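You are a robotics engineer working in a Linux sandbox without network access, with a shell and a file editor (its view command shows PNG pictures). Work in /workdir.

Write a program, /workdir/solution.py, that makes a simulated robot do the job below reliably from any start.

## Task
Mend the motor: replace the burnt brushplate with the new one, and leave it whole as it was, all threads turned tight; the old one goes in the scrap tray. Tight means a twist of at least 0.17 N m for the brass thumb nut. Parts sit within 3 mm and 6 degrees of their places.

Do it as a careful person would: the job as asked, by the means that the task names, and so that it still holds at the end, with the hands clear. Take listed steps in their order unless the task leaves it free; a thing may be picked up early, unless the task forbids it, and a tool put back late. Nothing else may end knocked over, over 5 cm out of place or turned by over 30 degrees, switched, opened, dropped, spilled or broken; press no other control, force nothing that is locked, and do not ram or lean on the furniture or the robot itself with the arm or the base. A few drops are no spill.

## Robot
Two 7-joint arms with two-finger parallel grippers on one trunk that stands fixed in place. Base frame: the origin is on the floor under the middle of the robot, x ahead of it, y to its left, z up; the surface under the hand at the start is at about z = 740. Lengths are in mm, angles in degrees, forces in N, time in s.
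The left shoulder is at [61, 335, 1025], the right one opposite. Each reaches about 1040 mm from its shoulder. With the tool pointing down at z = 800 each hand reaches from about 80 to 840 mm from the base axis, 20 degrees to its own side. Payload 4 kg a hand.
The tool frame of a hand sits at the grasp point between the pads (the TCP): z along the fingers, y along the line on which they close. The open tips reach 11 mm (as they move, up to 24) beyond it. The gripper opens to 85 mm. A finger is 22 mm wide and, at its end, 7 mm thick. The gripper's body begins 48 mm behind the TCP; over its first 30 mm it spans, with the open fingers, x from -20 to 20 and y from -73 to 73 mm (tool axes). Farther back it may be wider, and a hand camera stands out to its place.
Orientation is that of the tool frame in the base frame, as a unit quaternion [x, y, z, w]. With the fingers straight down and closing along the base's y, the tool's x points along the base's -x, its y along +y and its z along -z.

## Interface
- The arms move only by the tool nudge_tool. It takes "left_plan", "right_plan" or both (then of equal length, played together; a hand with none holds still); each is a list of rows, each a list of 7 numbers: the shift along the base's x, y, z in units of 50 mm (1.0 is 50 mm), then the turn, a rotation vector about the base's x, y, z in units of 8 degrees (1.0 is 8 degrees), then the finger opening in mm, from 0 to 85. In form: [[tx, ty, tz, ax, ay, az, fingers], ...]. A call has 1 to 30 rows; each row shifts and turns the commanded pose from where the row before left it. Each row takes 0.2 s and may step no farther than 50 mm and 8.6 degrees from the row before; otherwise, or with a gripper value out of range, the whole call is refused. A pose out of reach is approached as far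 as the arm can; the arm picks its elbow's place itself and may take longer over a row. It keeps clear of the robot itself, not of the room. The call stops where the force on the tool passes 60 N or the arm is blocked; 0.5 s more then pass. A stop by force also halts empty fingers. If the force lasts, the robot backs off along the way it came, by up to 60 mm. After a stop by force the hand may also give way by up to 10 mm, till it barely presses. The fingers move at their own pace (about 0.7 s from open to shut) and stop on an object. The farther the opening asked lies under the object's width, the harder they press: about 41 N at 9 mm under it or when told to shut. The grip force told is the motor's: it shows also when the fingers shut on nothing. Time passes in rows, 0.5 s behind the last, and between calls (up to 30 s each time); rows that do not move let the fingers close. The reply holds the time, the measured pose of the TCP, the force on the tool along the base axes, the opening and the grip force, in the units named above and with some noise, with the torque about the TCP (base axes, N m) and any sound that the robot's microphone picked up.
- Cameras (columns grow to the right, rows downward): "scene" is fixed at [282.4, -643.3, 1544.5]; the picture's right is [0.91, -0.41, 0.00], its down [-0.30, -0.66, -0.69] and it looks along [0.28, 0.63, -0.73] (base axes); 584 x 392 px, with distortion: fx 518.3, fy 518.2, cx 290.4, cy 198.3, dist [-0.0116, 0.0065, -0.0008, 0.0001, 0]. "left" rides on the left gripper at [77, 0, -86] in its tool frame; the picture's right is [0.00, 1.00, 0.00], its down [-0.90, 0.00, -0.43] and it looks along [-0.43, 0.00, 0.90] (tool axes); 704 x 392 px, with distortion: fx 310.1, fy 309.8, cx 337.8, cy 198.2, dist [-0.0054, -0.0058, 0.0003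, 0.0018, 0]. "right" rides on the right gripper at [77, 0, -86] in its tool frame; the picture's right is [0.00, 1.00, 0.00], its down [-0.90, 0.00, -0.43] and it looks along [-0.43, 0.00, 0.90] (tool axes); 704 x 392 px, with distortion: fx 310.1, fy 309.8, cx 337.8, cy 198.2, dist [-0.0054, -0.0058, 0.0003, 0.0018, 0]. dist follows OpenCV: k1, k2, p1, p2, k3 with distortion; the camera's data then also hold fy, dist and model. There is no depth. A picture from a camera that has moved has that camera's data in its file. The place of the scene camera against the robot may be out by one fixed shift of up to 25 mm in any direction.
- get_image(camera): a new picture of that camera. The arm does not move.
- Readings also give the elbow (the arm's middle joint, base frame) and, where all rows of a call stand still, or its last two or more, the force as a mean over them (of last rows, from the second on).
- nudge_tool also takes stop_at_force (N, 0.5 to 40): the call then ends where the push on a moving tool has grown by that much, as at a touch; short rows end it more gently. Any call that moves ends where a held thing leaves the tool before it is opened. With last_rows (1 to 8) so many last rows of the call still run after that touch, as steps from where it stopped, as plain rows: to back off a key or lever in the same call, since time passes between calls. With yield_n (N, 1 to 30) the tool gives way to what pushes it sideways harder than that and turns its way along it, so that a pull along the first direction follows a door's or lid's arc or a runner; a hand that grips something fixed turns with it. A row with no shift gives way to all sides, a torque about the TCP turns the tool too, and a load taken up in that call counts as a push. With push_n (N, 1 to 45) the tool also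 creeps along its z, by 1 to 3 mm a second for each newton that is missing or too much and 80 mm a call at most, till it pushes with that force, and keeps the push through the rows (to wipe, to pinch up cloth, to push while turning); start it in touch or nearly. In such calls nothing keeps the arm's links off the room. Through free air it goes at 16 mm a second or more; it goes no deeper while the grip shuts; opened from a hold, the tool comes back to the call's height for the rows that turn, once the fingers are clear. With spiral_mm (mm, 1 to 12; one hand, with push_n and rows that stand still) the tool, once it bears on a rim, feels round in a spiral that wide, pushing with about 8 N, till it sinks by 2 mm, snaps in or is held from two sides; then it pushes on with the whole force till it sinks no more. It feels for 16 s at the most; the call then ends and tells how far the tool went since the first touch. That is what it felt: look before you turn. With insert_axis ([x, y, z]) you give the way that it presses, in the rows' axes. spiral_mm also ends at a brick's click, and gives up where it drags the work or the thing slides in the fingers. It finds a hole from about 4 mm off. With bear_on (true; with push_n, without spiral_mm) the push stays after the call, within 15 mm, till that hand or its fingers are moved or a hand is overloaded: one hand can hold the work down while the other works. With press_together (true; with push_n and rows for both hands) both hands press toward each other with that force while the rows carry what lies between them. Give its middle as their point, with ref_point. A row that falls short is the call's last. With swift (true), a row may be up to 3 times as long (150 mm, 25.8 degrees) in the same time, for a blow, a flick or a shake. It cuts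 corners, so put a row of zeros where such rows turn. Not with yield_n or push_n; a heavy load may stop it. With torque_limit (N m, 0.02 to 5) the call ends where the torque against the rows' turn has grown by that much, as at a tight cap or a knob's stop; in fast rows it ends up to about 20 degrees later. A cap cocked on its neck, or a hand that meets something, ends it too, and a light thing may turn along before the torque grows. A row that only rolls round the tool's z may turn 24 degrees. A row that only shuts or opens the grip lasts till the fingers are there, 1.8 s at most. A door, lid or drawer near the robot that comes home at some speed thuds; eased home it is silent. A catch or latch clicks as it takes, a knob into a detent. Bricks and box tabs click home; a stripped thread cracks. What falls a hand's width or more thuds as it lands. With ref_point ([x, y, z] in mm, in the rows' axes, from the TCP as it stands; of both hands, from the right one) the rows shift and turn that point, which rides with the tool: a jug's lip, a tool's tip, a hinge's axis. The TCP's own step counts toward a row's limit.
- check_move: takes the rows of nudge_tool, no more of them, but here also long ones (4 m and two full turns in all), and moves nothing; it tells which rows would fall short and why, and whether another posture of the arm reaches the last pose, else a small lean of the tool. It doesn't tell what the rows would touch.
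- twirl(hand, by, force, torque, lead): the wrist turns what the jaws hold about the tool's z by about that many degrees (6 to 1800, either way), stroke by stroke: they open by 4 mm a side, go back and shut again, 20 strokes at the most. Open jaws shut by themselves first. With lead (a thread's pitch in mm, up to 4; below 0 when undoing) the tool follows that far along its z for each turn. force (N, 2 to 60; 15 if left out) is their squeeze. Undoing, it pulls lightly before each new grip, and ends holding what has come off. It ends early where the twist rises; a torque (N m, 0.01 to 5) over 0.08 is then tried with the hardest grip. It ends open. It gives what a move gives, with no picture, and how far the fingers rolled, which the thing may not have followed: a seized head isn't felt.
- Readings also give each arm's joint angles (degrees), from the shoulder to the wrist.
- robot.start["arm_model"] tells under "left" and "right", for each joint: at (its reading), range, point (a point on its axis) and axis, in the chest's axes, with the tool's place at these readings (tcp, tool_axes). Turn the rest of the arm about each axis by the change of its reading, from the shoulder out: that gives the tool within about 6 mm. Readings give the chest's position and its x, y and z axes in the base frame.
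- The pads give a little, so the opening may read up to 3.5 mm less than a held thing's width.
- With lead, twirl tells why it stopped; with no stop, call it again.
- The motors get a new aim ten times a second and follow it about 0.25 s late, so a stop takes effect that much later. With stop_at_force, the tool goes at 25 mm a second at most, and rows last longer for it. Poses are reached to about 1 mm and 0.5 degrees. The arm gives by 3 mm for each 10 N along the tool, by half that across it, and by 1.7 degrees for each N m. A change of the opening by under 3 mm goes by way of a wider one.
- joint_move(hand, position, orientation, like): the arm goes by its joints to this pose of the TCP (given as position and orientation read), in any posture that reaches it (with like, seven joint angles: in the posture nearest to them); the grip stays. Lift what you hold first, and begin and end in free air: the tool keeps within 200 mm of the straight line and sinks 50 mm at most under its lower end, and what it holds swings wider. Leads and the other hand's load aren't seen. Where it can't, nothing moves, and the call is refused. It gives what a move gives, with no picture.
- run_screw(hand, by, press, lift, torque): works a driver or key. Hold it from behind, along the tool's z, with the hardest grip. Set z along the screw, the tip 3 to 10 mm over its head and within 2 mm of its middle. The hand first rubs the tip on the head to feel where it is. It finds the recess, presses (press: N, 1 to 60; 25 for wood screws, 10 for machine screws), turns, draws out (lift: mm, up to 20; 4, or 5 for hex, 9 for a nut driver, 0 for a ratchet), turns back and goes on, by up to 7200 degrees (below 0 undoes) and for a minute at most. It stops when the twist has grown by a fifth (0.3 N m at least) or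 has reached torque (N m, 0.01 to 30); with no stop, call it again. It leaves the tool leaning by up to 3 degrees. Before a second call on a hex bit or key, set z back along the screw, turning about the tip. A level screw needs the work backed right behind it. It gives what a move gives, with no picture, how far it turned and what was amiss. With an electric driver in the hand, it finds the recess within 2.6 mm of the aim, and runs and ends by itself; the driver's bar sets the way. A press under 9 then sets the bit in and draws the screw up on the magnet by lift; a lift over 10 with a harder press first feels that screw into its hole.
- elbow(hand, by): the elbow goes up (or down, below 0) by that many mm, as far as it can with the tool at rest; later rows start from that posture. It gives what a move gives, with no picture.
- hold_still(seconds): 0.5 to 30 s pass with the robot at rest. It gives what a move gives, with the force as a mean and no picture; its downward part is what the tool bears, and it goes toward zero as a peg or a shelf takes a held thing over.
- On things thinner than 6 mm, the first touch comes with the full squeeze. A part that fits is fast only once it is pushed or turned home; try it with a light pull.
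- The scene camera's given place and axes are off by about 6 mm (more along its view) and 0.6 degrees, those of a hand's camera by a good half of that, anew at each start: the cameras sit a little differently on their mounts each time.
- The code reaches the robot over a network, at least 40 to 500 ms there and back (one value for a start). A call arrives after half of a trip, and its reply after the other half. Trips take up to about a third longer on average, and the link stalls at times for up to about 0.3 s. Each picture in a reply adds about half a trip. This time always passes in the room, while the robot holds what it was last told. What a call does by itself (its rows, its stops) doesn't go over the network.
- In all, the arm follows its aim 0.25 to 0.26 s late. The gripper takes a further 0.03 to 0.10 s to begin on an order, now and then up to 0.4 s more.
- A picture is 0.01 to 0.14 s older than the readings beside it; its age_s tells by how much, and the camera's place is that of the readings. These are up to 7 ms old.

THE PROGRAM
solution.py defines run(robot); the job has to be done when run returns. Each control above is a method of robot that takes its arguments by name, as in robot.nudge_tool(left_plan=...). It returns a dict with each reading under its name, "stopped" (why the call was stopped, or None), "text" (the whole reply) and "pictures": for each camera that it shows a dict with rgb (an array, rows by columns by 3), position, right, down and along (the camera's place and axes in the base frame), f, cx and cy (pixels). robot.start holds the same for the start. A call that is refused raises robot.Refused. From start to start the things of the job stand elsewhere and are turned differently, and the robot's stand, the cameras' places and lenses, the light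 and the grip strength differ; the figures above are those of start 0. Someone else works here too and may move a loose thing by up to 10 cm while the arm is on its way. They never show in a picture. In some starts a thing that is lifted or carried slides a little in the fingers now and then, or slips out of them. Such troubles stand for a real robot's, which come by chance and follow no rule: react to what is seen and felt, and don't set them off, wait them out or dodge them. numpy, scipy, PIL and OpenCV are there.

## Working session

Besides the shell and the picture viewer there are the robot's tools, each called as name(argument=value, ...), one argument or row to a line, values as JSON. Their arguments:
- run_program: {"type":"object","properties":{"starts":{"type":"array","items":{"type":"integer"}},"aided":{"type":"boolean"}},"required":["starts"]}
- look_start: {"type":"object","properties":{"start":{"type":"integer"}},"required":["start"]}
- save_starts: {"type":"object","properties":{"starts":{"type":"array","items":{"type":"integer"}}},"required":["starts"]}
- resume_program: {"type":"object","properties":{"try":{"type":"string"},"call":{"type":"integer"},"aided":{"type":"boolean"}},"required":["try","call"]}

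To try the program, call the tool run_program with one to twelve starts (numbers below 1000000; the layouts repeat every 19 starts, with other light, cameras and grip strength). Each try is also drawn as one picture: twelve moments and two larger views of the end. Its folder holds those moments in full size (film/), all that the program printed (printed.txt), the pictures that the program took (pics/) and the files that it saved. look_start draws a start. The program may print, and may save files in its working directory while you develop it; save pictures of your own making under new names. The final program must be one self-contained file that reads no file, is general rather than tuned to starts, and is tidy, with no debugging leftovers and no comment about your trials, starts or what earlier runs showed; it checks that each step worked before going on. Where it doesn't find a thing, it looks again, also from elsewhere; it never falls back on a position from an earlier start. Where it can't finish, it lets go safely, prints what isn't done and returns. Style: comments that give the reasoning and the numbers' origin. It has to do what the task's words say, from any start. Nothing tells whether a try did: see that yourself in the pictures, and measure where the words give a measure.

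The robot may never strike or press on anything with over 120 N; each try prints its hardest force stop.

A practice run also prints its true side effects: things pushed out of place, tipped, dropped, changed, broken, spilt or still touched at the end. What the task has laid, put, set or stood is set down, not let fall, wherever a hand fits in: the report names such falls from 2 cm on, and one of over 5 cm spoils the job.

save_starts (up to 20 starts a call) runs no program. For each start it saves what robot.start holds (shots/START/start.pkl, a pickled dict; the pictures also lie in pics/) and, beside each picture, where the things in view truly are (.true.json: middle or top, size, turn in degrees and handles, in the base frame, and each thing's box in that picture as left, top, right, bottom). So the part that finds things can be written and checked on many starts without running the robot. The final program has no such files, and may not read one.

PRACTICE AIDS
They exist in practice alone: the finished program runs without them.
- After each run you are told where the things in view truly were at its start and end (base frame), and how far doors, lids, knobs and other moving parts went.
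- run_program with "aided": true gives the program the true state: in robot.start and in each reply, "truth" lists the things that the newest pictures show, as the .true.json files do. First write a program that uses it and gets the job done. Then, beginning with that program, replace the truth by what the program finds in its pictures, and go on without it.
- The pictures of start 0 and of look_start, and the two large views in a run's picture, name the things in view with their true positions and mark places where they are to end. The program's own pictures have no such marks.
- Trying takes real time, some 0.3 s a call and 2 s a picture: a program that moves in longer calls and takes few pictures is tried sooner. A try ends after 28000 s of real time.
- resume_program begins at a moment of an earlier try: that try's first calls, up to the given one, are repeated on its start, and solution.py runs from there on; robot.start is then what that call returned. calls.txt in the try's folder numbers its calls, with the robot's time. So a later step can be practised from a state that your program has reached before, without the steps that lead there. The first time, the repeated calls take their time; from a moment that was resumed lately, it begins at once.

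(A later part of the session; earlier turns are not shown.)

```bash
cd /workdir && cat src/job.py
```

```text
# ---------------------------------------------------------------------------- job

TRAVEL = 170.0      # TCP over the table: any held part then passes 6 mm or more over the motor
TRAY_FLOOR, TRAY_HALF = 4.0, 70.0
LEAFLET = 120.0     # the leaflet stands at least this far behind the motor's middle, and leans back
# The bare motor as upright blocks (x, y, half length, half width, corner radius, top): its
# body, the studs with the shaft, the base and the bracket behind.
MOTOR_BLOCKS = ((0, 0, 0, 0, 50, 88), (0, 0, 0, 38, 4, 108), (12, 0, 63, 70, 0, 7), (57, 0, 8, 62, 0, 68))
FALLEN = 35.0       # a nut tilted by more has tipped over: it does so from 19 degrees on


class Job:
    def __init__(self, robot):
        self.robot = robot
        self.arms = [Arm(robot, 'left'), Arm(robot, 'right')]
        self.table = 740.0      # as the task gives it; a touch on the motor refines it
        self.views = [arm.view(robot.start['pictures'][arm.name]) for arm in self.arms]
        self.scene = View(robot.start['pictures']['scene'])
        self.active = self.worker = self.motor = self.tray = None
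        self.parts, self.bad_spots = [], []

    # ---- getting about

    def use(self, arm):
        """Only one arm is over the work at a time; the other waits high at its own side."""
        if self.active is not arm:
            self.stand_back(self.other(arm))
            self.active = arm
        return arm

    def other(self, arm):
        return self.arms[arm is self.arms[0]]

    def aside(self, arm):
        return np.array([380.0, 400.0 * arm.side, self.table + 330])

    def stand_back(self, arm):
        if np.linalg.norm(arm.aim - self.aside(arm)) > 10:
            self.travel(arm, self.aside(arm), arm.easy_yaw(self.aside(arm)), 85.0)

    def rise(self, arm):
        """Up to travel height, ending upright and in the usual posture."""
        if not arm.stuck and (arm.aim[2] < self.table + TRAVEL - 2 or np.abs(arm.angles[1:]).max() > 5):
            arm.go(arm.within_reach(at_height(arm.aim, max(arm.aim[2], self.table + TRAVEL))), arm.yaw, step=30)
        if arm.is_contorted():
            # A move by the joints swings wide, so it has to begin above the leaflet's top.
            for _ in range(4):
                arm.adopt_reading()
                easier = arm.yaw + 0.3 * arm.side * arm.read('joint angles')[6]
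                arm.play(arm.line(arm.within_reach(at_height(arm.aim, self.aside(arm)[2])), easier, step=30))
                if arm.position[2] > self.aside(arm)[2] - 30:
                    return arm.unwind()
            raise Trouble(f'the {arm.name} arm cannot rise')

    def travel(self, arm, point, yaw, opening=None):
        """To travel height over a point."""
        self.rise(arm)
        arm.go(arm.within_reach(at_height(point, max(point[2], self.table + TRAVEL))), yaw, opening=opening)

    def approach(self, arm, point, yaw, opening=None):
        """To a point below travel height: directly if that is a small move, else from above."""
        if flat_distance(arm.aim, point) > 25 or abs(yaw - arm.yaw) > 15:
            self.travel(arm, point, yaw, opening)
        if np.linalg.norm(arm.aim - point) > 2 or abs(yaw - arm.yaw) > 1 or opening != arm.opening:
            arm.go(point, yaw, opening=opening, step=30)

    def look(self, arm):
        self.views = self.views[-9:] + [arm.look()]
        return self.views[-1]

    def reaches(self, arm, point, height=75.0):
        return arm.spare_reach(at_height(point, self.table + height)) >= 0

    def arm_for(self, point):
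        """The working arm if it can look at and handle a thing there, else the nearer one."""
        if self.reaches(self.worker, point):
            return self.worker
        return max(self.arms, key=lambda arm: arm.spare_reach(at_height(point, self.table + 75)))

    def over_motor(self, point):
        return flat_distance(point, self.motor.origin) < 52

    def cramp(self, part, tcp, angles, opening=None):
        """How badly the hand would crowd the things about this part; 0 with 10 mm to spare all round."""
        half = (opening or part.opening) / 2
        # The hand as balls (x, y, z, radius): fingers, linkage, body and camera, then the wrist.
        balls = np.array([(x, side * y, z, r) for side in (-1, 1) for x, y, z, r in (
            (0, half + 3, 11, 10), (0, half + 14, -22, 17), (0, 48, -63, 22), (0, 18, -63, 22), (77, 22, -100, 32))]
            + [(0, 0, -100, 38), (0, 0, -140, 44), (0, 0, -185, 48), (0, 0, -240, 55)])
        into_motor = self.motor.inverse()
        centres, radii = (into_motor * Pose(tcp, attitude(*angles)))(balls[:, :3]), balls[:, 3]
        blocks = list(MOTOR_BLOCKS)
        for other in self.parts:
            if other is not part and not other.lost:
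                x, y, z = into_motor(other.pose(up(other.shape.height / 2)))
                blocks.append((x, y, 0, 0, other.shape.radius, z + other.shape.height / 2))
        gaps = [0.9 * (LEAFLET + 0.45 * centres[:, 2] - centres[:, 0])]
        for x, y, half_x, half_y, radius, top in blocks:
            aside = np.linalg.norm(np.maximum(np.abs(centres[:, :2] - [x, y]) - [half_x, half_y], 0), axis=1) - radius
            gaps.append(np.hypot(np.maximum(aside, 0), np.maximum(centres[:, 2] - top, 0)))
        return float(np.linalg.norm(np.maximum(10 - (np.array(gaps) - radii), 0)))

    def choose_yaw(self, arm, part, tcp, yaws):
        """Of the headings that the wrist can take, the one with room, with the camera on the
        robot's side (no glare from there), and with little turning."""
        yaws = [y for y in (arm.unwound(yaw, tcp) for yaw in yaws) if y is not None]
        if not yaws:
            raise Trouble(f'the wrist cannot turn to the {part.name}')
        return min(yaws, key=lambda yaw: 0.05 * abs(wrap(yaw)) + 0.01 * abs(yaw - arm.yaw) + (
            0 if self.over_motor(tcp) else 2 * self.cramp(part, tcp, [yaw])))

    def feel_height(self, arm, point):
        """The height of a surface that is expected at this point, by a touch with shut fingers."""
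        tcp = point + up(tip_reach(0))
        arm.go(tcp + up(18), opening=0.0)
        arm.rest(3)
        if not arm.feel(tcp - up(12), 3.0, step=1.5):
            raise Trouble(f'nothing was felt at {np.round(point)}')
        height = arm.position[2] - tip_reach(0)
        arm.go(arm.aim + up(18))
        return height

    # ---- finding the motor

    def find_nut_pair(self, view, near, span):
        """Two brass rings on the motor's top, as far apart as its studs: right one first."""
        probe = Nut('nut', Pose(near))
        nuts = [view.fit(NUT, Pose(centre - up(NUT.height)), [3, 3, 5, 0, 0, 0])
                for centre in view.circles(at_height(near, self.table + NUT_TOP), span, NUT.radius, count=10)
                if probe.coloured(view, Pose(centre - up(NUT.height)))]
        return best_fit(((a, b), first + second) for a, first in nuts for b, second in nuts
                        if min(first, second) > 0.55 and b.origin[1] > a.origin[1]
                        and abs(flat_distance(a.origin, b.origin) - 2 * STUDS[1]) < 9)[0]

    def find_motor(self):
        """Its blue base is looked for in the first pictures, the nearest patch first, since the
        leaflet behind shows blue too. A closer look for the two nuts decides."""
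        middle = np.array([600, 0, self.table + 6])
        places = sorted((patch.mean(0) for view in self.views + [self.scene]
                         for patch in view.patches(middle, 400, 'blue', 700)), key=lambda place: place[0])
        places += [np.array([x, y, self.table]) for x in (560, 680) for y in (0, 170, -170)]
        tried = []
        for place in places:
            if any(flat_distance(place, other) < 60 for other in tried):
                continue
            tried.append(place)
            arm = self.use(max(self.arms, key=lambda a: a.spare_reach(at_height(place, self.table + TRAVEL))))
            # High enough to pass over the leaflet, which is 265 mm tall.
            lookout = arm.within_reach(at_height(place, self.table + 290) - [40, 0, 0])
            arm.go(lookout, arm.easy_yaw(lookout))
            pair = self.find_nut_pair(self.look(arm), place, 140)
            if pair:
                right, left = (nut.origin for nut in pair)
                self.motor = Pose(at_height((right + left) / 2, self.table), yaw=bearing(left - right) - 90)
                self.list_parts()
                return
        raise Trouble('the motor was not found')

    def list_parts(self):
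        """The motor's parts are in their seats; the pictures so far may show the new plate and the tray."""
        def in_motor(kind, name, y=0.0):
            home = self.motor * Pose([0, y, kind.seat])
            return kind(name, home, home)

        self.nuts = [in_motor(Nut, name, y) for name, y in zip(('right nut', 'left nut'), STUDS)]
        self.cover, self.disc = in_motor(Cover, 'cover'), in_motor(Disc, 'insulating disc')
        self.old, self.new = in_motor(BurntPlate, 'burnt brushplate'), in_motor(Plate, 'new brushplate')
        self.parts = [*self.nuts, self.cover, self.disc, self.old, self.new]
        found = best_fit(found for view in self.views
                         for found in self.new.search(view, self.motor.origin, 450, [(BODY, self.motor)]))[0]
        self.new.pose, self.new.lost = found or Pose(self.motor.origin - [120, 0, 0]), found is None
        for view in self.views:
            self.note_tray(view, self.motor.origin, 450)

    def choose_worker(self):
        """One arm does all the work on the motor. It has to reach both studs, and is best the one
        that also reaches the tray and the new plate, so that these need no handing over."""
        def merit(arm):
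            spare = min(arm.spare_reach(self.motor([0, y, TRAVEL])) for y in STUDS)
            things = sum(self.reaches(arm, pose.origin, 100) for pose in (self.tray, self.new.pose) if pose)
            return min(spare, 10), things, spare

        return max(self.arms, key=merit)

    def measure_motor(self):
        """Looks at the two nuts from all sides, which calibrates the camera and places the studs,
        and touches the cover's boss for the height."""
        arm = self.worker = self.use(self.choose_worker())
        views, sightings, middles = [], [], []
        for height, turn in [(215, 0)] + [(165, turn) for turn in (0, 90, 180, 270, 225, 135, 45)]:
            point = arm.within_reach(self.motor(up(height)))
            arm.go(point, arm.unwound(arm.side * turn, point) if turn else arm.easy_yaw(point), opening=85.0)
            view = self.look(arm)
            pair = self.find_nut_pair(view, self.motor.origin, 60)
            if pair:
                views.append(view)
                sightings.append(view.project(np.array([nut(up(NUT.height)) for nut in pair])))
                middles.append((pair[0].origin + pair[1].origin) / 2)
            if len(views) == 5:
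                break
        else:
            raise Trouble('the nuts were not seen from all sides')
        middle = np.mean(middles, axis=0)
        self.table = self.feel_height(arm, at_height(middle, self.table + BOSS_TOP)) - BOSS_TOP
        marks = np.array([[0, y, NUT_TOP] for y in STUDS])
        self.motor = arm.calibrate(views, sightings, marks, Pose(at_height(middle, self.table), yaw=self.motor.yaw))
        self.list_parts()

    # ---- finding loose things

    def note_tray(self, view, near, span):
        """Takes the tray's place from a red square of its size that shows whole."""
        for patch in view.patches(at_height(near, self.table + 16), span, 'red', 5000):
            centre, sides, turn = cv2.minAreaRect(patch[:, :2].astype(np.float32))
            if min(sides) > 2 * TRAY_HALF - 3 and max(sides) < 2 * TRAY_HALF + 22:
                self.tray = Pose([*centre, self.table + TRAY_FLOOR], yaw=turn)
                return True
        return False

    def off_tray_middle(self, point):
        return np.abs(self.tray.inverse()(point)[:2]).max()

    def glimpse(self, view, part, near, span):
        """The part's pose, if the picture shows it within `span` of `near`: in its seat, on the
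        table, in the tray or caught on top of the motor."""
        seated = flat_distance(near, part.home.origin) < span and part.seated(view)
        if seated:
            return seated

        def plausible(pose):
            """The other nut may be on this line of sight, and the leaflet shows pictures of more."""
            ray = pose(Nut.head) - view.eye
            return not isinstance(part, Nut) or pose.origin[0] < self.motor.origin[0] + LEAFLET and all(
                np.linalg.norm(np.cross(ray, nut.pose(Nut.head) - view.eye)) > 16 * np.linalg.norm(ray)
                for nut in self.nuts if nut is not part and not nut.lost)

        def search(*where):
            return [found for found in part.search(view, *where) if plausible(found[0])]

        finds = search(at_height(near, self.table), span, [(BODY, self.motor)])
        if flat_distance(near, self.tray.origin) < span + TRAY_HALF:
            finds = [found for found in finds if self.off_tray_middle(found[0].origin) > TRAY_HALF]
            finds += search(self.tray.origin, TRAY_HALF)
        if not finds and flat_distance(near, self.motor.origin) < span + 45:
            finds = [found for z in np.arange(0, part.entry + 5, 4.5)
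                     for found in search(self.motor(up(part.seat + z)), 50)]
        return best_fit(finds)[0]

    def confirm(self, arm, part, span):
        """Takes the part's pose from a picture that should show it. Glare or the fingers may
        spoil one, so the hand turns for up to two more."""
        turn = 70 * np.sign(np.mean(arm.yaw_range(arm.aim)) - arm.yaw)
        for number in range(3):
            if number:
                self.travel(arm, arm.aim, arm.yaw + turn, 85.0)
            found = self.glimpse(self.look(arm), part, part.pose.origin, span)
            if found:
                part.pose = found
                return
        part.lost = True
        raise Trouble(f'the {part.name} is not seen where it should be')

    def lookouts(self, near):
        """Pictures, and what they look at: the last known place, then all over the bench."""
        grid = [self.motor.origin + [x, y, 0] for x in (-190, 0) for y in (-290, -130, 130, 290)]
        for place in [near] + sorted(grid, key=lambda place: flat_distance(place, near)):
            arm = self.use(self.arm_for(place))
            point = arm.within_reach(at_height(place, self.table + 235) - [25, 0, 0])
            self.travel(arm, point, arm.easy_yaw(point), 85.0)
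            yield self.look(arm), place

    def hunt(self, part):
        for view, place in self.lookouts(part.pose.origin):
            self.note_tray(view, place, 260)
            found = self.glimpse(view, part, place, 260)
            if found:
                part.pose, part.lost = found, False
< truncated lines 278-530 >
....grip_point(part)
        return isinstance(part, Nut) and (
            part.pose.tilt > FALLEN or not self.over_motor(tcp) and self.cramp(part, tcp, [yaw]) > 8)

    def round_head(self, head, yaw, pitch):
        """The TCP with the fingertips up to 10 mm past the middle of a nut's head; the corner
        of a tip, 11 mm from its middle, has to stay 2 mm over the table."""
        room = head[2] - self.table - 2 - 11 * abs(np.sin(np.radians(pitch)))
        depth = min(10.0, room / np.cos(np.radians(pitch)))
        return head - attitude(yaw, pitch).apply(up(tip_reach(Nut.width) - depth))

    def righting(self, axis):
        """For a nut with this axis in the tool frame: the pitch that brings it nearest to
        upright, and the tilt that is then left."""
        pitch = np.clip(wrap(45 - np.degrees(np.arctan2(axis[0], -axis[2]))) - 45, -55, 30)
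        return pitch, np.degrees(np.arccos(min(1.0, attitude(0, pitch).apply(axis)[2])))

    def lean_over(self, arm, tcp, yaw, pitch):
        """Brings the hand over a place and leans it, if the arm can go down there so."""
        above = at_height(tcp, max(tcp[2] + 40, self.table + NUT_TOP))
        if arm.spare_reach(above, yaw, pitch) < 0:
            return False
        self.travel(arm, tcp, yaw)
        if not arm.can_go([above, tcp], [yaw, pitch]):
            return False
        arm.go(above, yaw, pitch)
        return True

    def take_aslant(self, arm, nut):
        """Takes the nut by its head, with the lean that has room and helps most to right it.
        An upside-down nut's head lies too low for more than 20 degrees."""
        head, upside_down = nut.pose(nut.head), nut.pose.tilt > 180 - FALLEN
        lying = nut.pose.tilt > FALLEN and not upside_down
        yaws = [arm.unwound(bearing(nut.pose.axis) + turn, head) for turn in range(0, 360, 90 if lying else 20)]
        leans = [(yaw, pitch) for yaw in yaws if yaw is not None
                 for pitch in (range(-20, 21, 10) if upside_down else range(-30, 31, 15))]

        def cost(lean):
            left = self.righting(attitude(*lean).inv().apply(nut.pose.axis))[1]
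            return self.cramp(nut, self.round_head(head, *lean), lean) + 0.2 * left + 0.002 * abs(lean[0] - arm.yaw)

        for lean in sorted(leans, key=cost)[:12]:
            tcp = self.round_head(head, *lean)
            if self.lean_over(arm, tcp, *lean):
                self.close_on(arm, nut, tcp, (*lean, 0.0))
                return self.lift(arm, nut)
        raise Trouble(f'the hand cannot get at the {nut.name}')

    def stand_up(self, arm, nut):
        """Sets the held nut down in the open: upright if the hand can lean far enough (it stands
        from 8 degrees off), else on its side, to be taken again."""
        pitch, left = self.righting(nut.held.axis)
        if 8 < left < 70:
            pitch = min((pitch - 70 + left, pitch + 70 - left), key=abs)
        for spot in self.free_spots(nut, [arm]):
            # The hand leans out to its arm's own side, where the wrist bends most freely.
            for yaw in bearing(spot - arm.shoulder) + arm.side * np.array([105, 135, 75, 165]):
                tcp = spot + nut.head - attitude(yaw, pitch).apply(nut.held(nut.head))
                leans = [(yaw, pitch)] + [(yaw, 30), (yaw + 180, 30)] * int(left > 8)     # also for the next go
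                if not any(self.cramp(nut, tcp - up(14), lean) for lean in leans) and self.lean_over(arm, tcp, yaw, pitch):
                    arm.go(tcp + up(30), step=30)
                    if not arm.feel(tcp + up(6), 4.0, step=4.0):
                        arm.feel(tcp - up(16), 2.5, step=1.0)
                    self.check_hold(arm, nut)
                    self.release(arm, nut, arm.carried(nut))
                    return self.rise(arm)

    # ---- the nuts

    def stroke_ends(self, nut):
        """The yaws between which the wrist turns a nut, a little inside its range."""
        high = self.worker.yaw_range(nut.home.origin)[1]
        return high - 312, high

    def stroke(self, nut, to_yaw, pull=0.0, **options):
        """Turns a gripped nut about its stud, following the thread and pulling by `pull` mm more."""
        arm, first = self.worker, self.worker.yaw
        axis = at_height(nut.home.origin, arm.aim[2])
        step = 24.0 if np.abs(arm.angles[1:]).max() < 0.5 else 8.4      # only a pure roll may be quick
        turns = np.linspace(0, to_yaw - first, int(np.ceil(abs(to_yaw - first) / step)) + 1)[1:]
        poses = [(Pose(axis, yaw=turn)(arm.aim - axis)
                  + up(max(PITCH * turn / 360, -nut.raised) + pull * min(1.0, abs(turn) / 48)),
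                  arm.angles + [turn, 0, 0], 0.0) for turn in turns]
        stopped = arm.play(poses + poses[-1:] * 2, **options)
        nut.put_on_stud(nut.raised + PITCH * (arm.yaw - first) / 360)
        self.check_hold(arm, nut)
        return stopped

    def regrip(self, nut, yaw):
        """Opens, turns the empty hand back and grips the nut again."""
        arm = self.worker
        arm.rest(1, opening=nut.opening)
        nut.held = arm.load = None
        if np.abs(arm.angles[1:]).max() >= 0.5:
            arm.go(self.grip_point(nut), arm.yaw)
        start, angles, tcp = arm.aim, arm.angles, self.grip_point(nut)
        count = int(abs(yaw - arm.yaw) // 24) + 1
        poses = [(start + (tcp - start) * k, angles + (np.array([yaw, 0, 0]) - angles) * k, nut.opening)
                 for k in np.arange(1, count + 1) / count]
        stopped = arm.play(poses + [(*poses[-1][:2], 0.0)])
        if stopped:
            raise Trouble(f'turning back round the {nut.name}: {stopped}')
        arm.aim = at_height(arm.aim, arm.position[2])       # long rolls let the height drift
        self.note_grip(arm, nut)

    def grip_on_stud(self, nut, yaw):
        arm = self.use(self.worker)
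        nut.put_on_stud(nut.raised)
        self.approach(arm, arm.within_reach(nut.pose(up(nut.hold + 25))), yaw, nut.opening)
        self.grip(arm, nut, yaw)

    def undo(self, nut):
        """Unscrews a nut. It leaves the thread only if it is pulled meanwhile, so the hand leads
        the thread by 3 mm (some 5 N); it is off when that pull is gone and it comes up freely."""
        arm, (low, high) = self.worker, self.stroke_ends(nut)
        self.grip_on_stud(nut, low)
        for _ in range(11):
            stopped = self.stroke(nut, high, pull=3.0)
            if stopped:
                raise Trouble(f'undoing the {nut.name}: {stopped}')
            way = nut.home.origin[2] + nut.entry + 4 - arm.carried(nut).origin[2]
            if (arm.read('wrist_force')[2] > -2.0 or nut.raised > THREAD - 0.01) \
                    and not arm.feel(arm.aim + up(way), 4.0, step=1.5):
                nut.pose = arm.carried(nut)
                return self.lift(arm, nut)
            self.regrip(nut, low)
        # The pads have slipped on it all along; the twirl grips harder.
        nut.put_on_stud(0.0)
        self.regrip(nut, (low + high) / 2)
        arm.twirl(-90, 1.0)
        self.release(arm, nut, nut.pose)
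        raise Trouble(f'the {nut.name} does not come off')

    def run_down(self, nut):
        """Turns the gripped nut down till the twist rises, or for one stroke beyond the end of
        the thread, since weak pads slip before it does. Lets go of it then."""
        arm, (low, high) = self.worker, self.stroke_ends(nut)
        push = 0.8      # starts the thread
        while True:
            was_down = nut.raised < 0.01
            stopped = self.stroke(nut, low, pull=-push, torque_limit=0.22)
            # A stop in mid-thread may be a jolt: it counts only if a fresh stroke stops at once.
            if was_down or stopped and (nut.raised < 1.0 or high - arm.yaw < 30):
                return self.release(arm, nut, nut.pose)
            self.regrip(nut, high)
            push = 0.0

    def tighten(self, nut):
        """Twists with 0.3 N m, well over the 0.17 asked, or with 0.24 if the pads slip before
        that. A jolt can pass for the torque, so it has to be reached twice running."""
        arm, yaw = self.worker, sum(self.stroke_ends(nut)) / 2 + 60
        self.grip_on_stud(nut, yaw)
        reached = []
        for torque in (0.3, 0.3, 0.3, 0.24, 0.24, 0.24, 0.24):
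            reached.append(arm.twirl(120, torque))
            if reached[-2:] == [True, True]:
                return self.release(arm, nut, nut.home)
            self.regrip(nut, yaw)
        raise Trouble(f'the {nut.name} does not draw tight')

    # ---- the steps; each may be begun again after trouble

    def remove(self, part):
        """Takes a part off the motor and sets it on the table."""
        if isinstance(part, Nut) and part.on_stud():
            self.undo(part)
        elif self.over_motor(part.pose.origin):
            self.take(self.worker, part)
        else:
            return
        self.park(self.worker, part)

    def note_way_round(self):
        """The new plate is to go in the same way round as the burnt one sits."""
        self.sight(self.use(self.worker), self.old)
        way = 180 * round((self.old.pose.yaw - self.motor.yaw) / 180)
        self.new.home = self.old.home = self.motor * Pose(up(Plate.seat), yaw=way)
        if not self.old.is_home():
            raise Trouble('the burnt brushplate is not seen in its seat')

    def check_tray(self, arm):
        """Looks at the tray again, past the held plate, from one side of it or the other."""
        near = self.tray.origin
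        yaw = arm.easy_yaw(near)
        for side, back in ((1, 0), (-1, 0), (1, 110), (-1, 110), (1, -110)):
            point = at_height(near, self.table + 200) + side * 190 * heading(yaw + 90) - back * heading(yaw)
            point = arm.within_reach(point)
            self.travel(arm, point, arm.easy_yaw(point))
            if self.note_tray(self.look(arm), near, 260):
                return
        raise Trouble('the scrap tray is not seen')

    def is_scrapped(self):
        # Lying flat, the plate has 24 mm of room to each side in the tray.
        return self.off_tray_middle(self.old.pose.origin) < 24 and self.old.pose.tilt < 4 and not self.old.fell

    def scrap(self):
        if self.is_scrapped():
            return
        arm = self.arm_for(self.tray.origin)
        self.fetch(arm, self.old)
        self.check_tray(arm)
        if not self.reaches(arm, self.tray.origin):
            raise Trouble(f'the tray is out of reach of the {arm.name} arm')
        self.set_down(arm, self.old, self.tray.origin)
        self.rise(arm)
        self.confirm(arm, self.old, 40)
        self.note_tray(self.views[-1], self.tray.origin, 150)
        if not self.is_scrapped():
            raise Trouble('the burnt brushplate does not lie flat in the tray')

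    def install(self, part):
        arm = self.worker
        if part.is_home() and not part.fell:
            return
        self.fetch(arm, part, part.home)
        yaw = arm.unwound(angles_of((part.home * part.held.inverse()).turn)[0], part.home.origin)
        if yaw is None:
            raise Trouble(f'the wrist cannot turn the {part.name} to its place')
        self.thread(arm, part, part.home, yaw)
        self.release(arm, part, part.home)
        arm.go(arm.within_reach(part.home(up(part.shape.height + 50))), opening=85.0)
        self.confirm(arm, part, 30)
        if not part.is_home():
            raise Trouble(f'the {part.name} is not seen in its seat')

    def screw_on(self, nut):
        arm, high = self.worker, self.stroke_ends(nut)[1]
        if nut.on_stud():
            self.grip_on_stud(nut, high)
        else:
            self.fetch(arm, nut)
            self.thread(arm, nut, self.turned_with(nut, nut.home.origin, high), high, sink=THREAD)
            nut.put_on_stud(THREAD)
        self.run_down(nut)
        # A nut that is stuck above its seat is not forced, but taken off and started anew.
        proud = self.feel_height(arm, nut.home(up(NUT.height))) - self.table - NUT_TOP
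        if proud > 2.0:
            nut.put_on_stud(proud)
            self.remove(nut)
            raise Trouble(f'the {nut.name} stopped {proud:.1f} mm above its seat')
        nut.put_on_stud(0.0)
        self.tighten(nut)

    def steps(self):
        yield 'find the motor', self.find_motor
        yield 'measure the motor', self.measure_motor
        yield 'find the new brushplate and the scrap tray', self.find_missing
        for part in (*self.nuts, self.cover, self.disc):
            yield f'take off the {part.name}', lambda: self.remove(part)
        yield 'see how the burnt brushplate sits', self.note_way_round
        yield 'put the burnt brushplate in the scrap tray', self.scrap
        for part in (self.new, self.disc, self.cover):
            yield f'fit the {part.name}', lambda: self.install(part)
        for nut in self.nuts:
            yield f'screw on the {nut.name}', lambda: self.screw_on(nut)

    # ---- trouble

    def free_hand(self):
        """What is still held is set aside, or left on its stud. The hand then goes up open."""
        arm = self.active
        part = arm.load
        arm.rest(3)
        if part and not self.holds(arm, part):
            carried = arm.carried(part)
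            part.pose, part.lost, part.fell = Pose(carried.origin, yaw=carried.yaw), True, True
            part.held = arm.load = None
        elif isinstance(part, Nut) and part.on_stud():
            self.release(arm, part, part.pose)
        elif part:
            self.lift(arm, part)
            (self.stand_up if part.held.tilt < 168 and isinstance(part, Nut) else self.park)(arm, part)
        if arm.opening < 30:
            arm.rest(1, opening=float(np.clip(arm.gap + 12, 30, 85)))
        self.rise(arm)

    def let_go(self):
        """The last resort: a held part is lowered till something bears it."""
        arm = self.active
        if arm.load:
            arm.feel(at_height(arm.aim, self.table + 15), 4.0, step=3.0)
            self.release(arm, arm.load, arm.load.pose)

    def attempt(self, name, *actions):
        """Tells whether all went well. A fault in one picture or move must not end the job."""
        try:
            for action in actions:
                action()
        except Exception as trouble:
            print(f'{name}: {trouble}')
            return False
        return True

    def run(self):
        for name, step in self.steps():
            recovery = [self.free_hand, self.find_missing] if self.worker and self.worker.calibrated else []
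            if not (self.attempt(name, step) or any(self.attempt(name, *recovery, step) for _ in range(10))):
                print(f'Not done: {name}, and all that follows it.')
                if recovery and not self.attempt('set the part aside', self.free_hand):
                    self.attempt('let go', self.let_go)
                break
        for arm in self.arms:
            self.attempt('stand back', lambda: self.stand_back(arm))


def run(robot):
    Job(robot).run()
```

```bash
cd /workdir && sed -n 270,535p src/job.py
```

```text
            yield self.look(arm), place

    def hunt(self, part):
        for view, place in self.lookouts(part.pose.origin):
            self.note_tray(view, place, 260)
            found = self.glimpse(view, part, place, 260)
            if found:
                part.pose, part.lost = found, False
                return
        raise Trouble(f'the {part.name} was not found')

    def find_missing(self):
        if self.tray is None and not any(self.note_tray(*sight, 260) for sight in self.lookouts(self.motor.origin)):
            raise Trouble('the scrap tray was not found')
        for part in self.parts:
            if part.lost:
                self.hunt(part)

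    def calibrate_on(self, arm, part):
        """The helping arm's camera is calibrated on the first part that it has to take."""
        radius, z = part.rim
        marks = np.array([[0, -radius, z], [0, radius, z]])
        point = arm.within_reach(part.pose.origin + up(TRAVEL - 15))
        self.travel(arm, point, arm.easy_yaw(point), 85.0)
        views, sightings = [], []
        for turn in (0, 110, 220):
            arm.go(point, arm.easy_yaw(point) + arm.side * turn)
            self.confirm(arm, part, 25)
            view = self.views[-1]
            views.append(view)
            sightings.append(view.project(view.fit(part.shape, part.pose, [2, 2, 6, 0, 0, part.yaw_slack / 2])[0](marks)))
        part.pose = arm.calibrate(views, sightings, marks, part.pose)

    def free_spots(self, part, arms):
        """Bare places on the table in front of the motor that these arms reach, the best first."""
        radius = part.shape.radius
        things = [(other.pose.origin, other.shape.radius) for other in self.parts if other is not part]
        things += [(self.motor.origin, 75), (self.tray.origin, 1.35 * TRAY_HALF)] + [(spot, 20) for spot in self.bad_spots]
        rated = []
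        for x in range(-250, -59, 10):
            for y in range(-240, 241, 10):
                spot = self.motor.origin + [x, y, 0]
                room = min(flat_distance(spot, place) - size - radius for place, size in things)
                if room > 25 and all(self.reaches(arm, spot, TRAVEL) for arm in arms):
                    # Room for the open fingers matters most, then a short way.
                    rated.append((np.hypot(x, y) - 4 * min(room, 55), x, y))
        spots = [self.motor.origin + [x, y, 0] for _, x, y in sorted(rated)]
        arm = self.active
        for aside in (None, 200, -200):
            if aside:       # past the held part
                point = arm.within_reach(self.motor.origin + [-150, aside, 260])
                self.travel(arm, point, arm.easy_yaw(point))
                self.look(arm)
            yield from (spot for spot in spots if self.is_bare(spot, radius + 12))
        raise Trouble(f'there is no free place for the {part.name}')

    def is_bare(self, spot, radius):
        """By the newest picture that shows the place: plain grey, without edges."""
        for view in reversed(self.views):
            points, colour, shown = view.plan(spot, radius, 3.0)
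            inside = np.linalg.norm(points - spot, axis=-1) <= radius
            raised = self.motor(up(50))     # the body, lifted to the nuts' top, stands for the whole motor
            if shown[inside].all() and not BODY.hides(points[inside] - raised, view.eye - raised, 5.0).any():
                slope = np.hypot(*np.gradient(colour.mean(-1)))[inside]
                return has_tint(colour[inside], 'grey').mean() > 0.98 and slope.max() < 0.05
        return False

    # ---- handling

    def sight(self, arm, part, onward=None):
        """Brings the hand over the part, turned for the grip, and measures it from there.
        Returns the yaw for the grip, one from which the wrist can also turn to `onward`."""
        grips = [g for g in part.grips if onward is None or arm.unwound(onward.yaw + g, onward.origin) is not None]
        for _ in range(4):
            before = part.pose
            yaw = self.choose_yaw(arm, part, before(up(part.hold)), [before.yaw + g for g in grips])
            point = before.origin + up(part.shape.height + 50)
            if self.cramp(part, point, [yaw], 85.0):
                point[2] = max(point[2], self.table + NUT_TOP + 20)
            self.approach(arm, arm.within_reach(point), yaw, 85.0)
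            self.confirm(arm, part, 2 * part.shape.radius)
            turn = wrap(part.pose.yaw - before.yaw)
            if flat_distance(part.pose.origin, before.origin) < 8 and abs(turn) < 10:
                if abs(arm.yaw - yaw) > 15:
                    self.approach(arm, arm.within_reach(point), yaw, 85.0)
                return yaw + turn
        raise Trouble(f'the {part.name} does not lie still')

    def grip_point(self, part):
        tcp = part.pose(up(part.hold))
        if isinstance(part, Nut) and self.over_motor(tcp):
            # The fingertips sweep across the cover's boss, and have to stay over it.
            tcp[2] = max(tcp[2], self.table + BOSS_TOP + 3 + tip_reach(part.width))
        if isinstance(part, Plate) and self.off_tray_middle(tcp) < TRAY_HALF:
            # The open fingers stand 3 mm out beyond a plate, so they keep off the tray's wall.
            off = self.tray.inverse()(tcp) * [1, 1, 0]
            tcp -= self.tray.turn.apply(np.clip(off - np.clip(off, -15, 15), -3.5, 3.5))
        return tcp

    def note_grip(self, arm, part):
        if abs(arm.gap - part.width + 0.5) > 3.0:
            raise Trouble(f'the fingers shut to {arm.gap:.0f} mm on the {part.name}')
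        part.held = Pose(arm.position, arm.orientation).inverse() * part.pose
        part.held.origin[1] = 0.0       # the fingers centre it
        arm.load = part

    def close_on(self, arm, part, tcp, angles):
        """Goes down round the part, along the fingers, and shuts them on it."""
        above = tcp - attitude(*angles).apply(up(part.clearance))
        if not self.over_motor(tcp) and self.cramp(part, tcp, angles):
            arm.go(at_height(above, arm.aim[2]), *angles, part.opening)
            if arm.feel(above, 6.0, step=5.0):
                raise Trouble(f'there is no room for the hand at the {part.name}')
        arm.go(above, *angles, part.opening, step=20)
        arm.rest(2)
        if arm.feel(tcp, 6.0, step=4.0):
            if arm.position[2] > tcp[2] + 4:
                raise Trouble(f'the fingers met something on the way down to the {part.name}')
            arm.go(arm.aim + up(2))
        arm.rest(1, opening=0.0)
        arm.rest(2)
        self.note_grip(arm, part)

    def grip(self, arm, part, yaw):
        """The usual grip: from above, the fingers along the part's axis."""
        lean = Rotation.from_rotvec(np.cross(up(1), part.pose.axis))
        self.close_on(arm, part, self.grip_point(part), angles_near(lean * attitude(yaw), yaw))

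    def holds(self, arm, part):
        return arm.gap > part.width - 4 and arm.read('grip_force') > 10

    def check_hold(self, arm, part):
        if not self.holds(arm, part):
            raise Trouble(f'the {part.name} has slipped out of the fingers')

    def lift(self, arm, part):
        """Straight up, slowly till the part is off the studs or the table."""
        free = self.table + (part.seat + part.entry + 4 if self.over_motor(arm.aim) else 14)
        way = free - arm.carried(part).origin[2]
        if way > 0 and arm.feel(arm.aim + up(way), 20.0, step=4.0):
            raise Trouble(f'the {part.name} does not come up')
        self.check_hold(arm, part)
        self.rise(arm)
        self.check_hold(arm, part)

    def take(self, arm, part, onward=None):
        self.use(arm)
        if not arm.calibrated:
            self.calibrate_on(arm, part)
        for _ in range(6):
            yaw = self.sight(arm, part, onward)
            if not self.is_awkward(part, yaw):
                self.grip(arm, part, yaw)
                return self.lift(arm, part)
            self.take_aslant(arm, part)
            self.stand_up(arm, part)
        raise Trouble(f'the {part.name} does not stay upright')

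    def fetch(self, arm, part, onward=None):
        """Gets a part into this hand, by way of the other one if it lies out of reach."""
        place = part.pose.origin
        first = self.worker if self.over_motor(place) else arm if self.reaches(arm, place) else self.other(arm)
        if first is not arm:
            self.take(first, part)
            self.park(first, part, self.arms)
        self.take(arm, part, onward)

    def measure_hold(self, arm, part):
        """Sees how the part sits in the fingers now. Tells whether it could."""
        self.check_hold(arm, part)
        view = arm.look()
        guess = view.tool * part.held
        level, support = view.fit(part.shape, guess, [2, 2, 0, 0, 0, part.yaw_slack / 2])
        pose, free_support = best_fit(
            view.fit(part.shape, guess.nudged([*view.tool.turn.apply([x, 0, z]), 0, 0, 0]),
                     [3, 3, 3, 3, 3, part.yaw_slack / 2], reaches=(7, 5, 3, 2, 2))
            for x, z in ((0, 0), (-4, 0), (4, 0), (0, 5)))
        # Height and tilt are seen less well than the fingers keep them: only a clear change counts.
        change = np.degrees((pose.turn * level.turn.inv()).magnitude())
        if abs(pose.origin[2] - level.origin[2]) < 1.2 and change < 2.5 or free_support < support + 0.03:
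            pose, free_support = level, support
        if free_support < 0.8 * part.least_support:
            return False
        part.held = view.tool.inverse() * pose
        return True

    def tool_for(self, part, place, yaw):
        """TCP and angles that give the held part this pose; `yaw` is near the hand's yaw there."""
        tool = place * part.held.inverse()
        return tool.origin, angles_near(tool.turn, yaw)

    def turned_with(self, part, origin, yaw):
        """The level pose that the held part has at a place when the hand has this yaw."""
        return Pose(origin, yaw=(Pose(origin, attitude(yaw)) * part.held).yaw)

    def release(self, arm, part, pose):
        """Opens, and draws the fingers back till they are clear of the part."""
        arm.rest(1, opening=part.opening)
        arm.rest(1)
        part.pose, part.fell = pose, False
        part.held = arm.load = None
        arm.go(arm.aim - arm.orientation.apply(up(part.clearance)), step=8)

    def set_down(self, arm, part, spot):
        """Stands the held part on a level place and lets go once that bears it. If it touches
        too early, it may have slid in the fingers, so it is measured once more."""
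        yaw = self.choose_yaw(arm, part, spot + up(part.hold), arm.yaw + np.arange(0, 360, 15))
        self.travel(arm, spot, yaw)
        for _ in range(2):
            seen = self.measure_hold(arm, part)
            place = self.turned_with(part, spot, yaw)
            tcp, angles = self.tool_for(part, place, yaw)
            arm.go(tcp + up(46), *angles, step=30)      # over the tallest loose thing
            touched = arm.feel(tcp + up(4), 4.0, step=5.0) or arm.feel(tcp - up(8), 2.5, step=1.0)
            self.check_hold(arm, part)
            if touched and (arm.position[2] < tcp[2] + 3.5 or not seen):
                return self.release(arm, part, place)
            arm.go(tcp + up(46), step=15)
        self.bad_spots.append(spot)
        raise Trouble(f'the {part.name} found no footing at the expected height')

    def park(self, arm, part, arms=None):
        """Sets the held part aside, where these arms reach it, and sees that it lies there."""
        self.set_down(arm, part, next(self.free_spots(part, arms or [arm])))
        arm.go(arm.aim + up(25), opening=85.0)
        self.confirm(arm, part, 30)

    def thread(self, arm, part, home, yaw, sink=0.0):
        """Lowers the held part over the studs or the shaft, to `sink` mm over its seat. The holes
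        leave about a millimetre of play, so misses are followed by tries a millimetre aside."""
        tries = [(0, 0)] * 2 + [(r, a) for r, count in ((1.1, 6), (2.1, 10)) for a in np.arange(count) * 360 / count]
        self.travel(arm, home.origin, yaw)
        for number, (aside, direction) in enumerate(tries):
            if number in (0, 1, 5, 9, 13) and not self.measure_hold(arm, part):
                raise Trouble(f'the {part.name} is not seen in the fingers')
            tcp, angles = self.tool_for(part, home.nudged([*aside * heading(direction), 0, 0, 0]), yaw)
            arm.go(tcp + up(part.entry + 6), *angles, step=10)
            arm.feel(tcp + up(max(part.entry - 5, sink - 1)), 4.0, step=1.5)
            self.check_hold(arm, part)
            if arm.position[2] - tcp[2] < part.entry - 2.5:
                break
            arm.go(arm.aim + up(4), step=4)
        else:
            raise Trouble(f'the {part.name} does not go on')
        for force, short in ((7.0, 1.0), (9.0, 1.0), (12.0, 1.0), (15.0, 2.0)):
            arm.feel(at_height(arm.aim, tcp[2] + sink - 2.5), force, step=2.0)
            self.check_hold(arm, part)
            if arm.position[2] - tcp[2] < sink + short:
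                return
            # It rubs: give way to the side push (the arm yields 0.15 mm a newton).
            arm.rest(3)
            arm.go(arm.aim + np.clip(0.2 * arm.read('wrist_force') * [1, 1, 0], -0.8, 0.8) + up(0.5))
        raise Trouble(f'the {part.name} stops short of its seat')

    # ---- a nut that has fallen over, or right beside the motor
    # The hand cannot lie flat on the table. So it takes the nut leaning up to 30 degrees to its
    # camera's side and sets it down leaning up to 55 degrees the other way; the camera and the
    # gripper's body then each stay some 25 mm over the table.

    def is_awkward(self, part, yaw):
        tcp = self.grip_point(part)
        return isinstance(part, Nut) and (
            part.pose.tilt > FALLEN or not self.over_motor(tcp) and self.cramp(part, tcp, [yaw]) > 8)

    def round_head(self, head, yaw, pitch):
        """The TCP with the fingertips up to 10 mm past the middle of a nut's head; the corner
```

```bash
cd /workdir && cat src/vision.py
```

```text
# ------------------------------------------------------------------------- vision

class Pose:
    """A frame: a part's has its origin in the middle of its underside."""

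    def __init__(self, origin, turn=None, yaw=0.0):
        self.origin = np.array(origin, float)
        self.turn = Rotation.from_euler('z', yaw, degrees=True) if turn is None else turn

    def __call__(self, points):
        return self.turn.apply(points) + self.origin

    def __mul__(self, other):
        return Pose(self(other.origin), self.turn * other.turn)

    def inverse(self):
        return Pose(-self.turn.inv().apply(self.origin), self.turn.inv())

    def nudged(self, step):
        """Shifted (mm) and turned about its origin (degrees), along the base's axes."""
        return Pose(self.origin + step[:3], Rotation.from_rotvec(step[3:], degrees=True) * self.turn)

    @property
    def axis(self):
        return self.turn.apply([0, 0, 1])

    @property
    def tilt(self):
        return float(np.degrees(np.arccos(np.clip(self.axis[2], -1, 1))))

    @property
    def yaw(self):
        return float(wrap(bearing(self.turn.apply([0, 1, 0])) - 90))


class Shape:
    """A part as the edges that it shows: upright cylinders (x, y, radius, bottom, top),
    which also hide what is behind them, holes (x, y, radius, z) and straight lines."""

    def __init__(self, drums, holes=(), lines=()):
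        self.drums, self.holes, self.lines = list(drums), list(holes), list(lines)
        self.radius = max(np.hypot(x, y) + r for x, y, r, _, _ in self.drums)
        self.height = max([drum[4] for drum in self.drums] + [end[2] for line in self.lines for end in line])

    def edges(self, eye):
        """Points and directions of the edges that an eye (in the part's frame) can see."""
        points, directions = [], []
        circles = self.holes + [(x, y, r, z) for x, y, r, *ends in self.drums for z in ends]
        for x, y, r, z in circles:
            a = np.linspace(0, 2 * np.pi, int(20 + 1.6 * r), endpoint=False)
            points.append(np.column_stack([x + r * np.cos(a), y + r * np.sin(a), z + 0 * a]))
            directions.append(np.column_stack([-np.sin(a), np.cos(a), 0 * a]))
        lines = list(self.lines)
        for x, y, r, bottom, top in self.drums:
            aside = np.degrees(np.arccos(min(1.0, r / flat_distance(eye, (x, y)))))
            for sign in (-1, 1):
                limb = r * heading(bearing(eye - [x, y, 0]) + sign * aside) + [x, y, 0]
                lines.append((limb + up(bottom), limb + up(top)))
        for a, b in np.array(lines, float):
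            count = int(np.linalg.norm(b - a) / 2.5)
            points.append(a + np.outer((np.arange(count) + 0.5) / max(count, 1), b - a))
            directions.append(np.tile((b - a) / np.linalg.norm(b - a), (count, 1)))
        points, directions = np.vstack(points), np.vstack(directions)
        seen = ~self.hides(points, eye)
        return points[seen], directions[seen]

    def hides(self, points, eye, margin=-0.3):
        """Which points have one of the cylinders between them and the eye."""
        hidden = np.zeros(len(points), bool)
        ray = eye - points
        rise = np.where(np.abs(ray[:, 2]) < 1e-6, 1e-6, ray[:, 2])
        for x, y, r, bottom, top in self.drums:
            ends = np.sort([(z - points[:, 2]) / rise for z in (bottom - margin, top + margin)], axis=0)
            first, last = np.clip(ends, 0, 1)
            out = points[:, :2] - [x, y]
            nearest = np.clip(-(out * ray[:, :2]).sum(1) / (ray[:, :2] ** 2).sum(1), first, last)
            hidden |= (last > first) & (np.hypot(*(out + nearest[:, None] * ray[:, :2]).T) < r + margin)
        return hidden


def best_fit(fits):
    """Of (pose, support) pairs, the one with the most support."""
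    return max(fits, key=lambda found: found[1], default=(None, 0.0))


def sample(image, pixels):
    pixels = pixels.astype(np.float32)
    return cv2.remap(image, pixels[..., 0], pixels[..., 1], cv2.INTER_LINEAR)


def camera_axes(picture):
    return np.array([picture[key] for key in ('right', 'down', 'along')], float)


def tool_by_camera(picture):
    """The tool frame that a hand camera's given place implies (mount data from the manual)."""
    axes = np.array([[0, -0.903, -0.43], [1, 0, 0], [0, -0.43, 0.903]]) @ camera_axes(picture)
    return Pose(picture['position'] - np.array([77, 0, -86]) @ axes, Rotation.from_matrix(axes.T))


class View:
    """A picture with its camera. For a hand camera, `gap` is the finger opening, `shift` takes
    the given place into the frame of the arm's readings, and `fix` corrects the mount: place
    (mm) and axes (degrees), along the camera's own axes."""

    def __init__(self, picture, gap=None, shift=np.zeros(3), fix=np.zeros(6)):
        self.source, self.picture = picture, dict(picture, position=picture['position'] + shift)
        self.given = camera_axes(picture)
        self.correct(fix)
        rgb = np.asarray(picture['rgb'], np.float32)
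        # The grey table fills most of the upper half: it gives the white balance.
        upper = rgb[:len(rgb) * 3 // 5].reshape(-1, 3)
        upper = upper[upper.sum(1) >= np.percentile(upper.sum(1), 40)]
        self.colour = cv2.GaussianBlur(rgb / np.median(upper, axis=0), (0, 0), 0.7)
        self.slopes = [cv2.Sobel(self.colour, cv2.CV_32F, dx, 1 - dx, scale=1 / 8) for dx in (1, 0)]
        self.usable = np.zeros(rgb.shape[:2], np.uint8)
        self.usable[3:-3, 3:-3] = 1
        if gap is not None:
            self.blank_fingers(gap)

    def correct(self, fix):
        self.eye = self.picture['position'] + fix[:3] @ self.given
        self.axes = Rotation.from_rotvec(fix[3:], degrees=True).as_matrix() @ self.given

    def project(self, points):
        p = self.picture
        q = (points - self.eye) @ self.axes.T
        depth = np.maximum(q[..., 2], 1.0)
        x, y = np.clip(q[..., 0] / depth, -2, 2), np.clip(q[..., 1] / depth, -2, 2)
        k1, k2, p1, p2, k3 = p.get('dist', np.zeros(5))
        r2 = x * x + y * y
        radial = 1 + r2 * (k1 + r2 * (k2 + r2 * k3))
        u = x * radial + 2 * p1 * x * y + p2 * (r2 + 2 * x * x)
        v = y * radial + 2 * p2 * x * y + p1 * (r2 + 2 * y * y)
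        return np.stack([p['f'] * u + p['cx'], p.get('fy', p['f']) * v + p['cy']], axis=-1)

    def blank_fingers(self, gap):
        """Each finger is a pad (22 mm wide, 7 thick) on a linkage that widens upwards."""
        self.tool = tool_by_camera(self.picture)
        tip, inner = tip_reach(gap), gap / 2
        pad = [(x, y, z) for x in (-11.5, 11.5) for y, z in
               ((inner, tip), (inner + 8, tip), (inner, tip - 60), (inner + 16, tip - 20), (inner + 16, tip - 60))]
        link = [(x, y, z) for x in (-16, 16) for y, z in
                ((inner + 3, tip - 38), (inner + 27, tip - 40), (inner + 3, -60), (70, -48), (70, -70))]
        for side in (-1, 1):
            for corners in (pad, link):
                pixels = self.project(self.tool(np.array(corners) * [1, side, 1]))
                hull = cv2.convexHull(np.round(pixels).astype(np.int32))
                cv2.fillConvexPoly(self.usable, hull, 0)
                cv2.polylines(self.usable, [hull], True, 0, 5)

    def shows(self, pixels):
        return sample(self.usable, pixels) > 0

    def outline(self, shape, pose, others=()):
        """A shape's visible edge points: in its own frame, as pixels, and their normals."""
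        points, directions = shape.edges(pose.inverse()(self.eye))
        pixels = self.project(pose(points))
        along = self.project(pose(points + 0.1 * directions)) - pixels
        normals = along[:, ::-1] * [1, -1] / np.maximum(np.hypot(*along.T), 1e-9)[:, None]
        seen = self.shows(pixels[None])[0]
        for other, place in others:
            back = place.inverse()
            seen &= ~other.hides(back(pose(points)), back(self.eye), margin=1.0)
        return points[seen], pixels[seen], normals[seen]

    def colours(self, points):
        """Colours at the points that the picture shows."""
        pixels = self.project(np.reshape(points, (1, -1, 3)))
        return sample(self.colour, pixels)[self.shows(pixels)]

    def plan(self, centre, span, cell=1.0):
        """A square of the level plane through `centre`: its points, their colours, and which show."""
        steps = np.arange(-span, span + cell / 2, cell)
        points = np.stack([*np.meshgrid(steps, steps, indexing='ij'), np.zeros((len(steps),) * 2)], -1) + centre
        pixels = self.project(points)
        return points, sample(self.colour, pixels), self.shows(pixels)

    def snap(self, pixels, normals, reach):
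        """For each point the offset along its normal to the best edge, and its weight."""
        offsets = np.arange(-reach - 1, reach + 1.01, 0.5)
        sx, sy = (sample(slope, pixels[:, None] + offsets[:, None] * normals[:, None]) for slope in self.slopes)
        across = ((sx * normals[:, :1, None] + sy * normals[:, 1:, None]) ** 2).mean(-1)
        square = (across / ((sx * sx + sy * sy).mean(-1) + 1e-12))[:, 1:-1]    # 1 where the edge runs as expected
        before, here, after = np.sqrt([across[:, :-2], across[:, 1:-1], across[:, 2:]])
        merit = np.sqrt(here) * square * ((here >= before) & (here > after)) * np.exp(-(offsets[1:-1] / reach) ** 2)
        best = np.arange(len(pixels)), merit.argmax(1)
        bend = np.minimum(before[best] - 2 * here[best] + after[best], -1e-9)
        offset = offsets[1:-1][best[1]] + np.clip(0.25 * (before[best] - after[best]) / bend, -0.5, 0.5)
        clear = np.clip((here[best] - FAINT) / (CLEAR - FAINT), 0, 1)
        return offset, (merit[best] > 0) * clear * np.clip((square[best] - 0.6) / 0.3, 0, 1)

    def fit(self, shape, pose, slack, others=(), reaches=(5, 3, 2, 2)):
        """Moves a pose till the shape's edges lie on the picture's. `slack` tells how far it is
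        likely to be off: x, y, z in mm, then the turns about them in degrees. Returns the pose
        and the share of edge points that were found within a pixel."""
        slack, step = np.array(slack, float), np.zeros(6)
        for reach in (*reaches, 0):
            now = pose.nudged(step * slack)
            points, pixels, normals = self.outline(shape, now, others)
            if len(points) < 25:
                return now, 0.0
            offset, weight = self.snap(pixels, normals, reach or 2)
            if not reach:
                return now, float(np.mean(np.sqrt(weight) * (np.abs(offset) < 1.0)))
            # Points far from their edge may have caught another one, so they count less.
            weight = np.sqrt(weight / (1 + (offset / (0.3 * reach)) ** 2))
            moved = [self.project(pose.nudged((step + 0.01 * k) * slack)(points)) - pixels for k in np.eye(6)]
            slopes = (np.array(moved) * normals).sum(-1).T * weight[:, None] / 0.01
            step = step + np.linalg.solve(slopes.T @ slopes + np.eye(6), slopes.T @ (offset * weight) - step)

    def circles(self, centre, span, radius, count=6):
        """Places near `centre` where a level circle of this radius shows best."""
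        points, colour, shown = self.plan(centre, span + radius + 3)
        colour = cv2.GaussianBlur(colour, (0, 0), 0.8)
        gx, gy = np.gradient(colour, axis=(0, 1))
        xx, yy, xy = (gx * gx).mean(-1), (gy * gy).mean(-1), (gx * gy).mean(-1)
        scale = cv2.erode(shown.astype(np.uint8), np.ones((5, 5))) / (xx + yy + (2 * FAINT) ** 2)
        x, y = np.mgrid[(slice(-int(radius) - 3, int(radius) + 4),) * 2]
        ring, twice = np.exp(-(np.hypot(x, y) - radius) ** 2 / 1.5), 2 * np.arctan2(y, x)
        score = (cv2.filter2D(((xx - yy) * scale).astype(np.float32), -1, ring * np.cos(twice))
                 + cv2.filter2D((2 * xy * scale).astype(np.float32), -1, ring * np.sin(twice))) / ring.sum()
        peaks = ((score == cv2.dilate(score, np.ones((7, 7)))) & (score > 0.15)
                 & (np.linalg.norm(points - centre, axis=-1) <= span))
        return points[peaks][np.argsort(-score[peaks])[:count]]

    def patches(self, centre, span, tint, least, cell=2.0, bridge=3):
        """Points of each patch of a colour, of at least that many square mm, on a level plane.
        Gaps of less than `bridge` cells count as part of it."""
        points, colour, shown = self.plan(centre, span, cell)
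        mask = (has_tint(colour, tint) & shown).astype(np.uint8)
        mask = cv2.morphologyEx(mask, cv2.MORPH_CLOSE, np.ones((bridge, bridge)))
        count, labels, stats, _ = cv2.connectedComponentsWithStats(mask)
        return [points[labels == k] for k in range(1, count) if stats[k, cv2.CC_STAT_AREA] * cell ** 2 >= least]


FAINT, CLEAR = 0.006, 0.035     # colour slopes (table greys a pixel) of its mottling and of a clear edge

# Ranges of red/green, blue/green and brightness, the table being (1, 1, 1).
TINTS = {'red': ((2.1, 99), (0.55, 1.6), (0.15, 9)), 'orange': ((1.42, 2.1), (0, 0.82), (0.2, 9)),
         'brass': ((1.02, 1.47), (0, 0.66), (0.12, 9)), 'blue': ((0, 0.82), (1.14, 9), (0.12, 9)),
         'cream': ((0.95, 1.15), (0.78, 1.02), (0.95, 9)), 'grey': ((0.85, 1.15), (0.86, 1.22), (0.4, 9)),
         'black': ((0.7, 1.5), (0.6, 1.4), (0, 0.48)), 'glare': ((0.8, 1.3), (0, 1.2), (1.15, 9)),
         'pink': ((1.28, 99), (0.76, 1.6), (0.15, 9))}


def has_tint(colour, tint):
    green = np.maximum(colour[..., 1], 1e-3)
    measures = colour[..., 0] / green, colour[..., 2] / green, colour.mean(-1)
    return np.all([(low <= m) & (m <= high) for m, (low, high) in zip(measures, TINTS[tint])], axis=0)
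```

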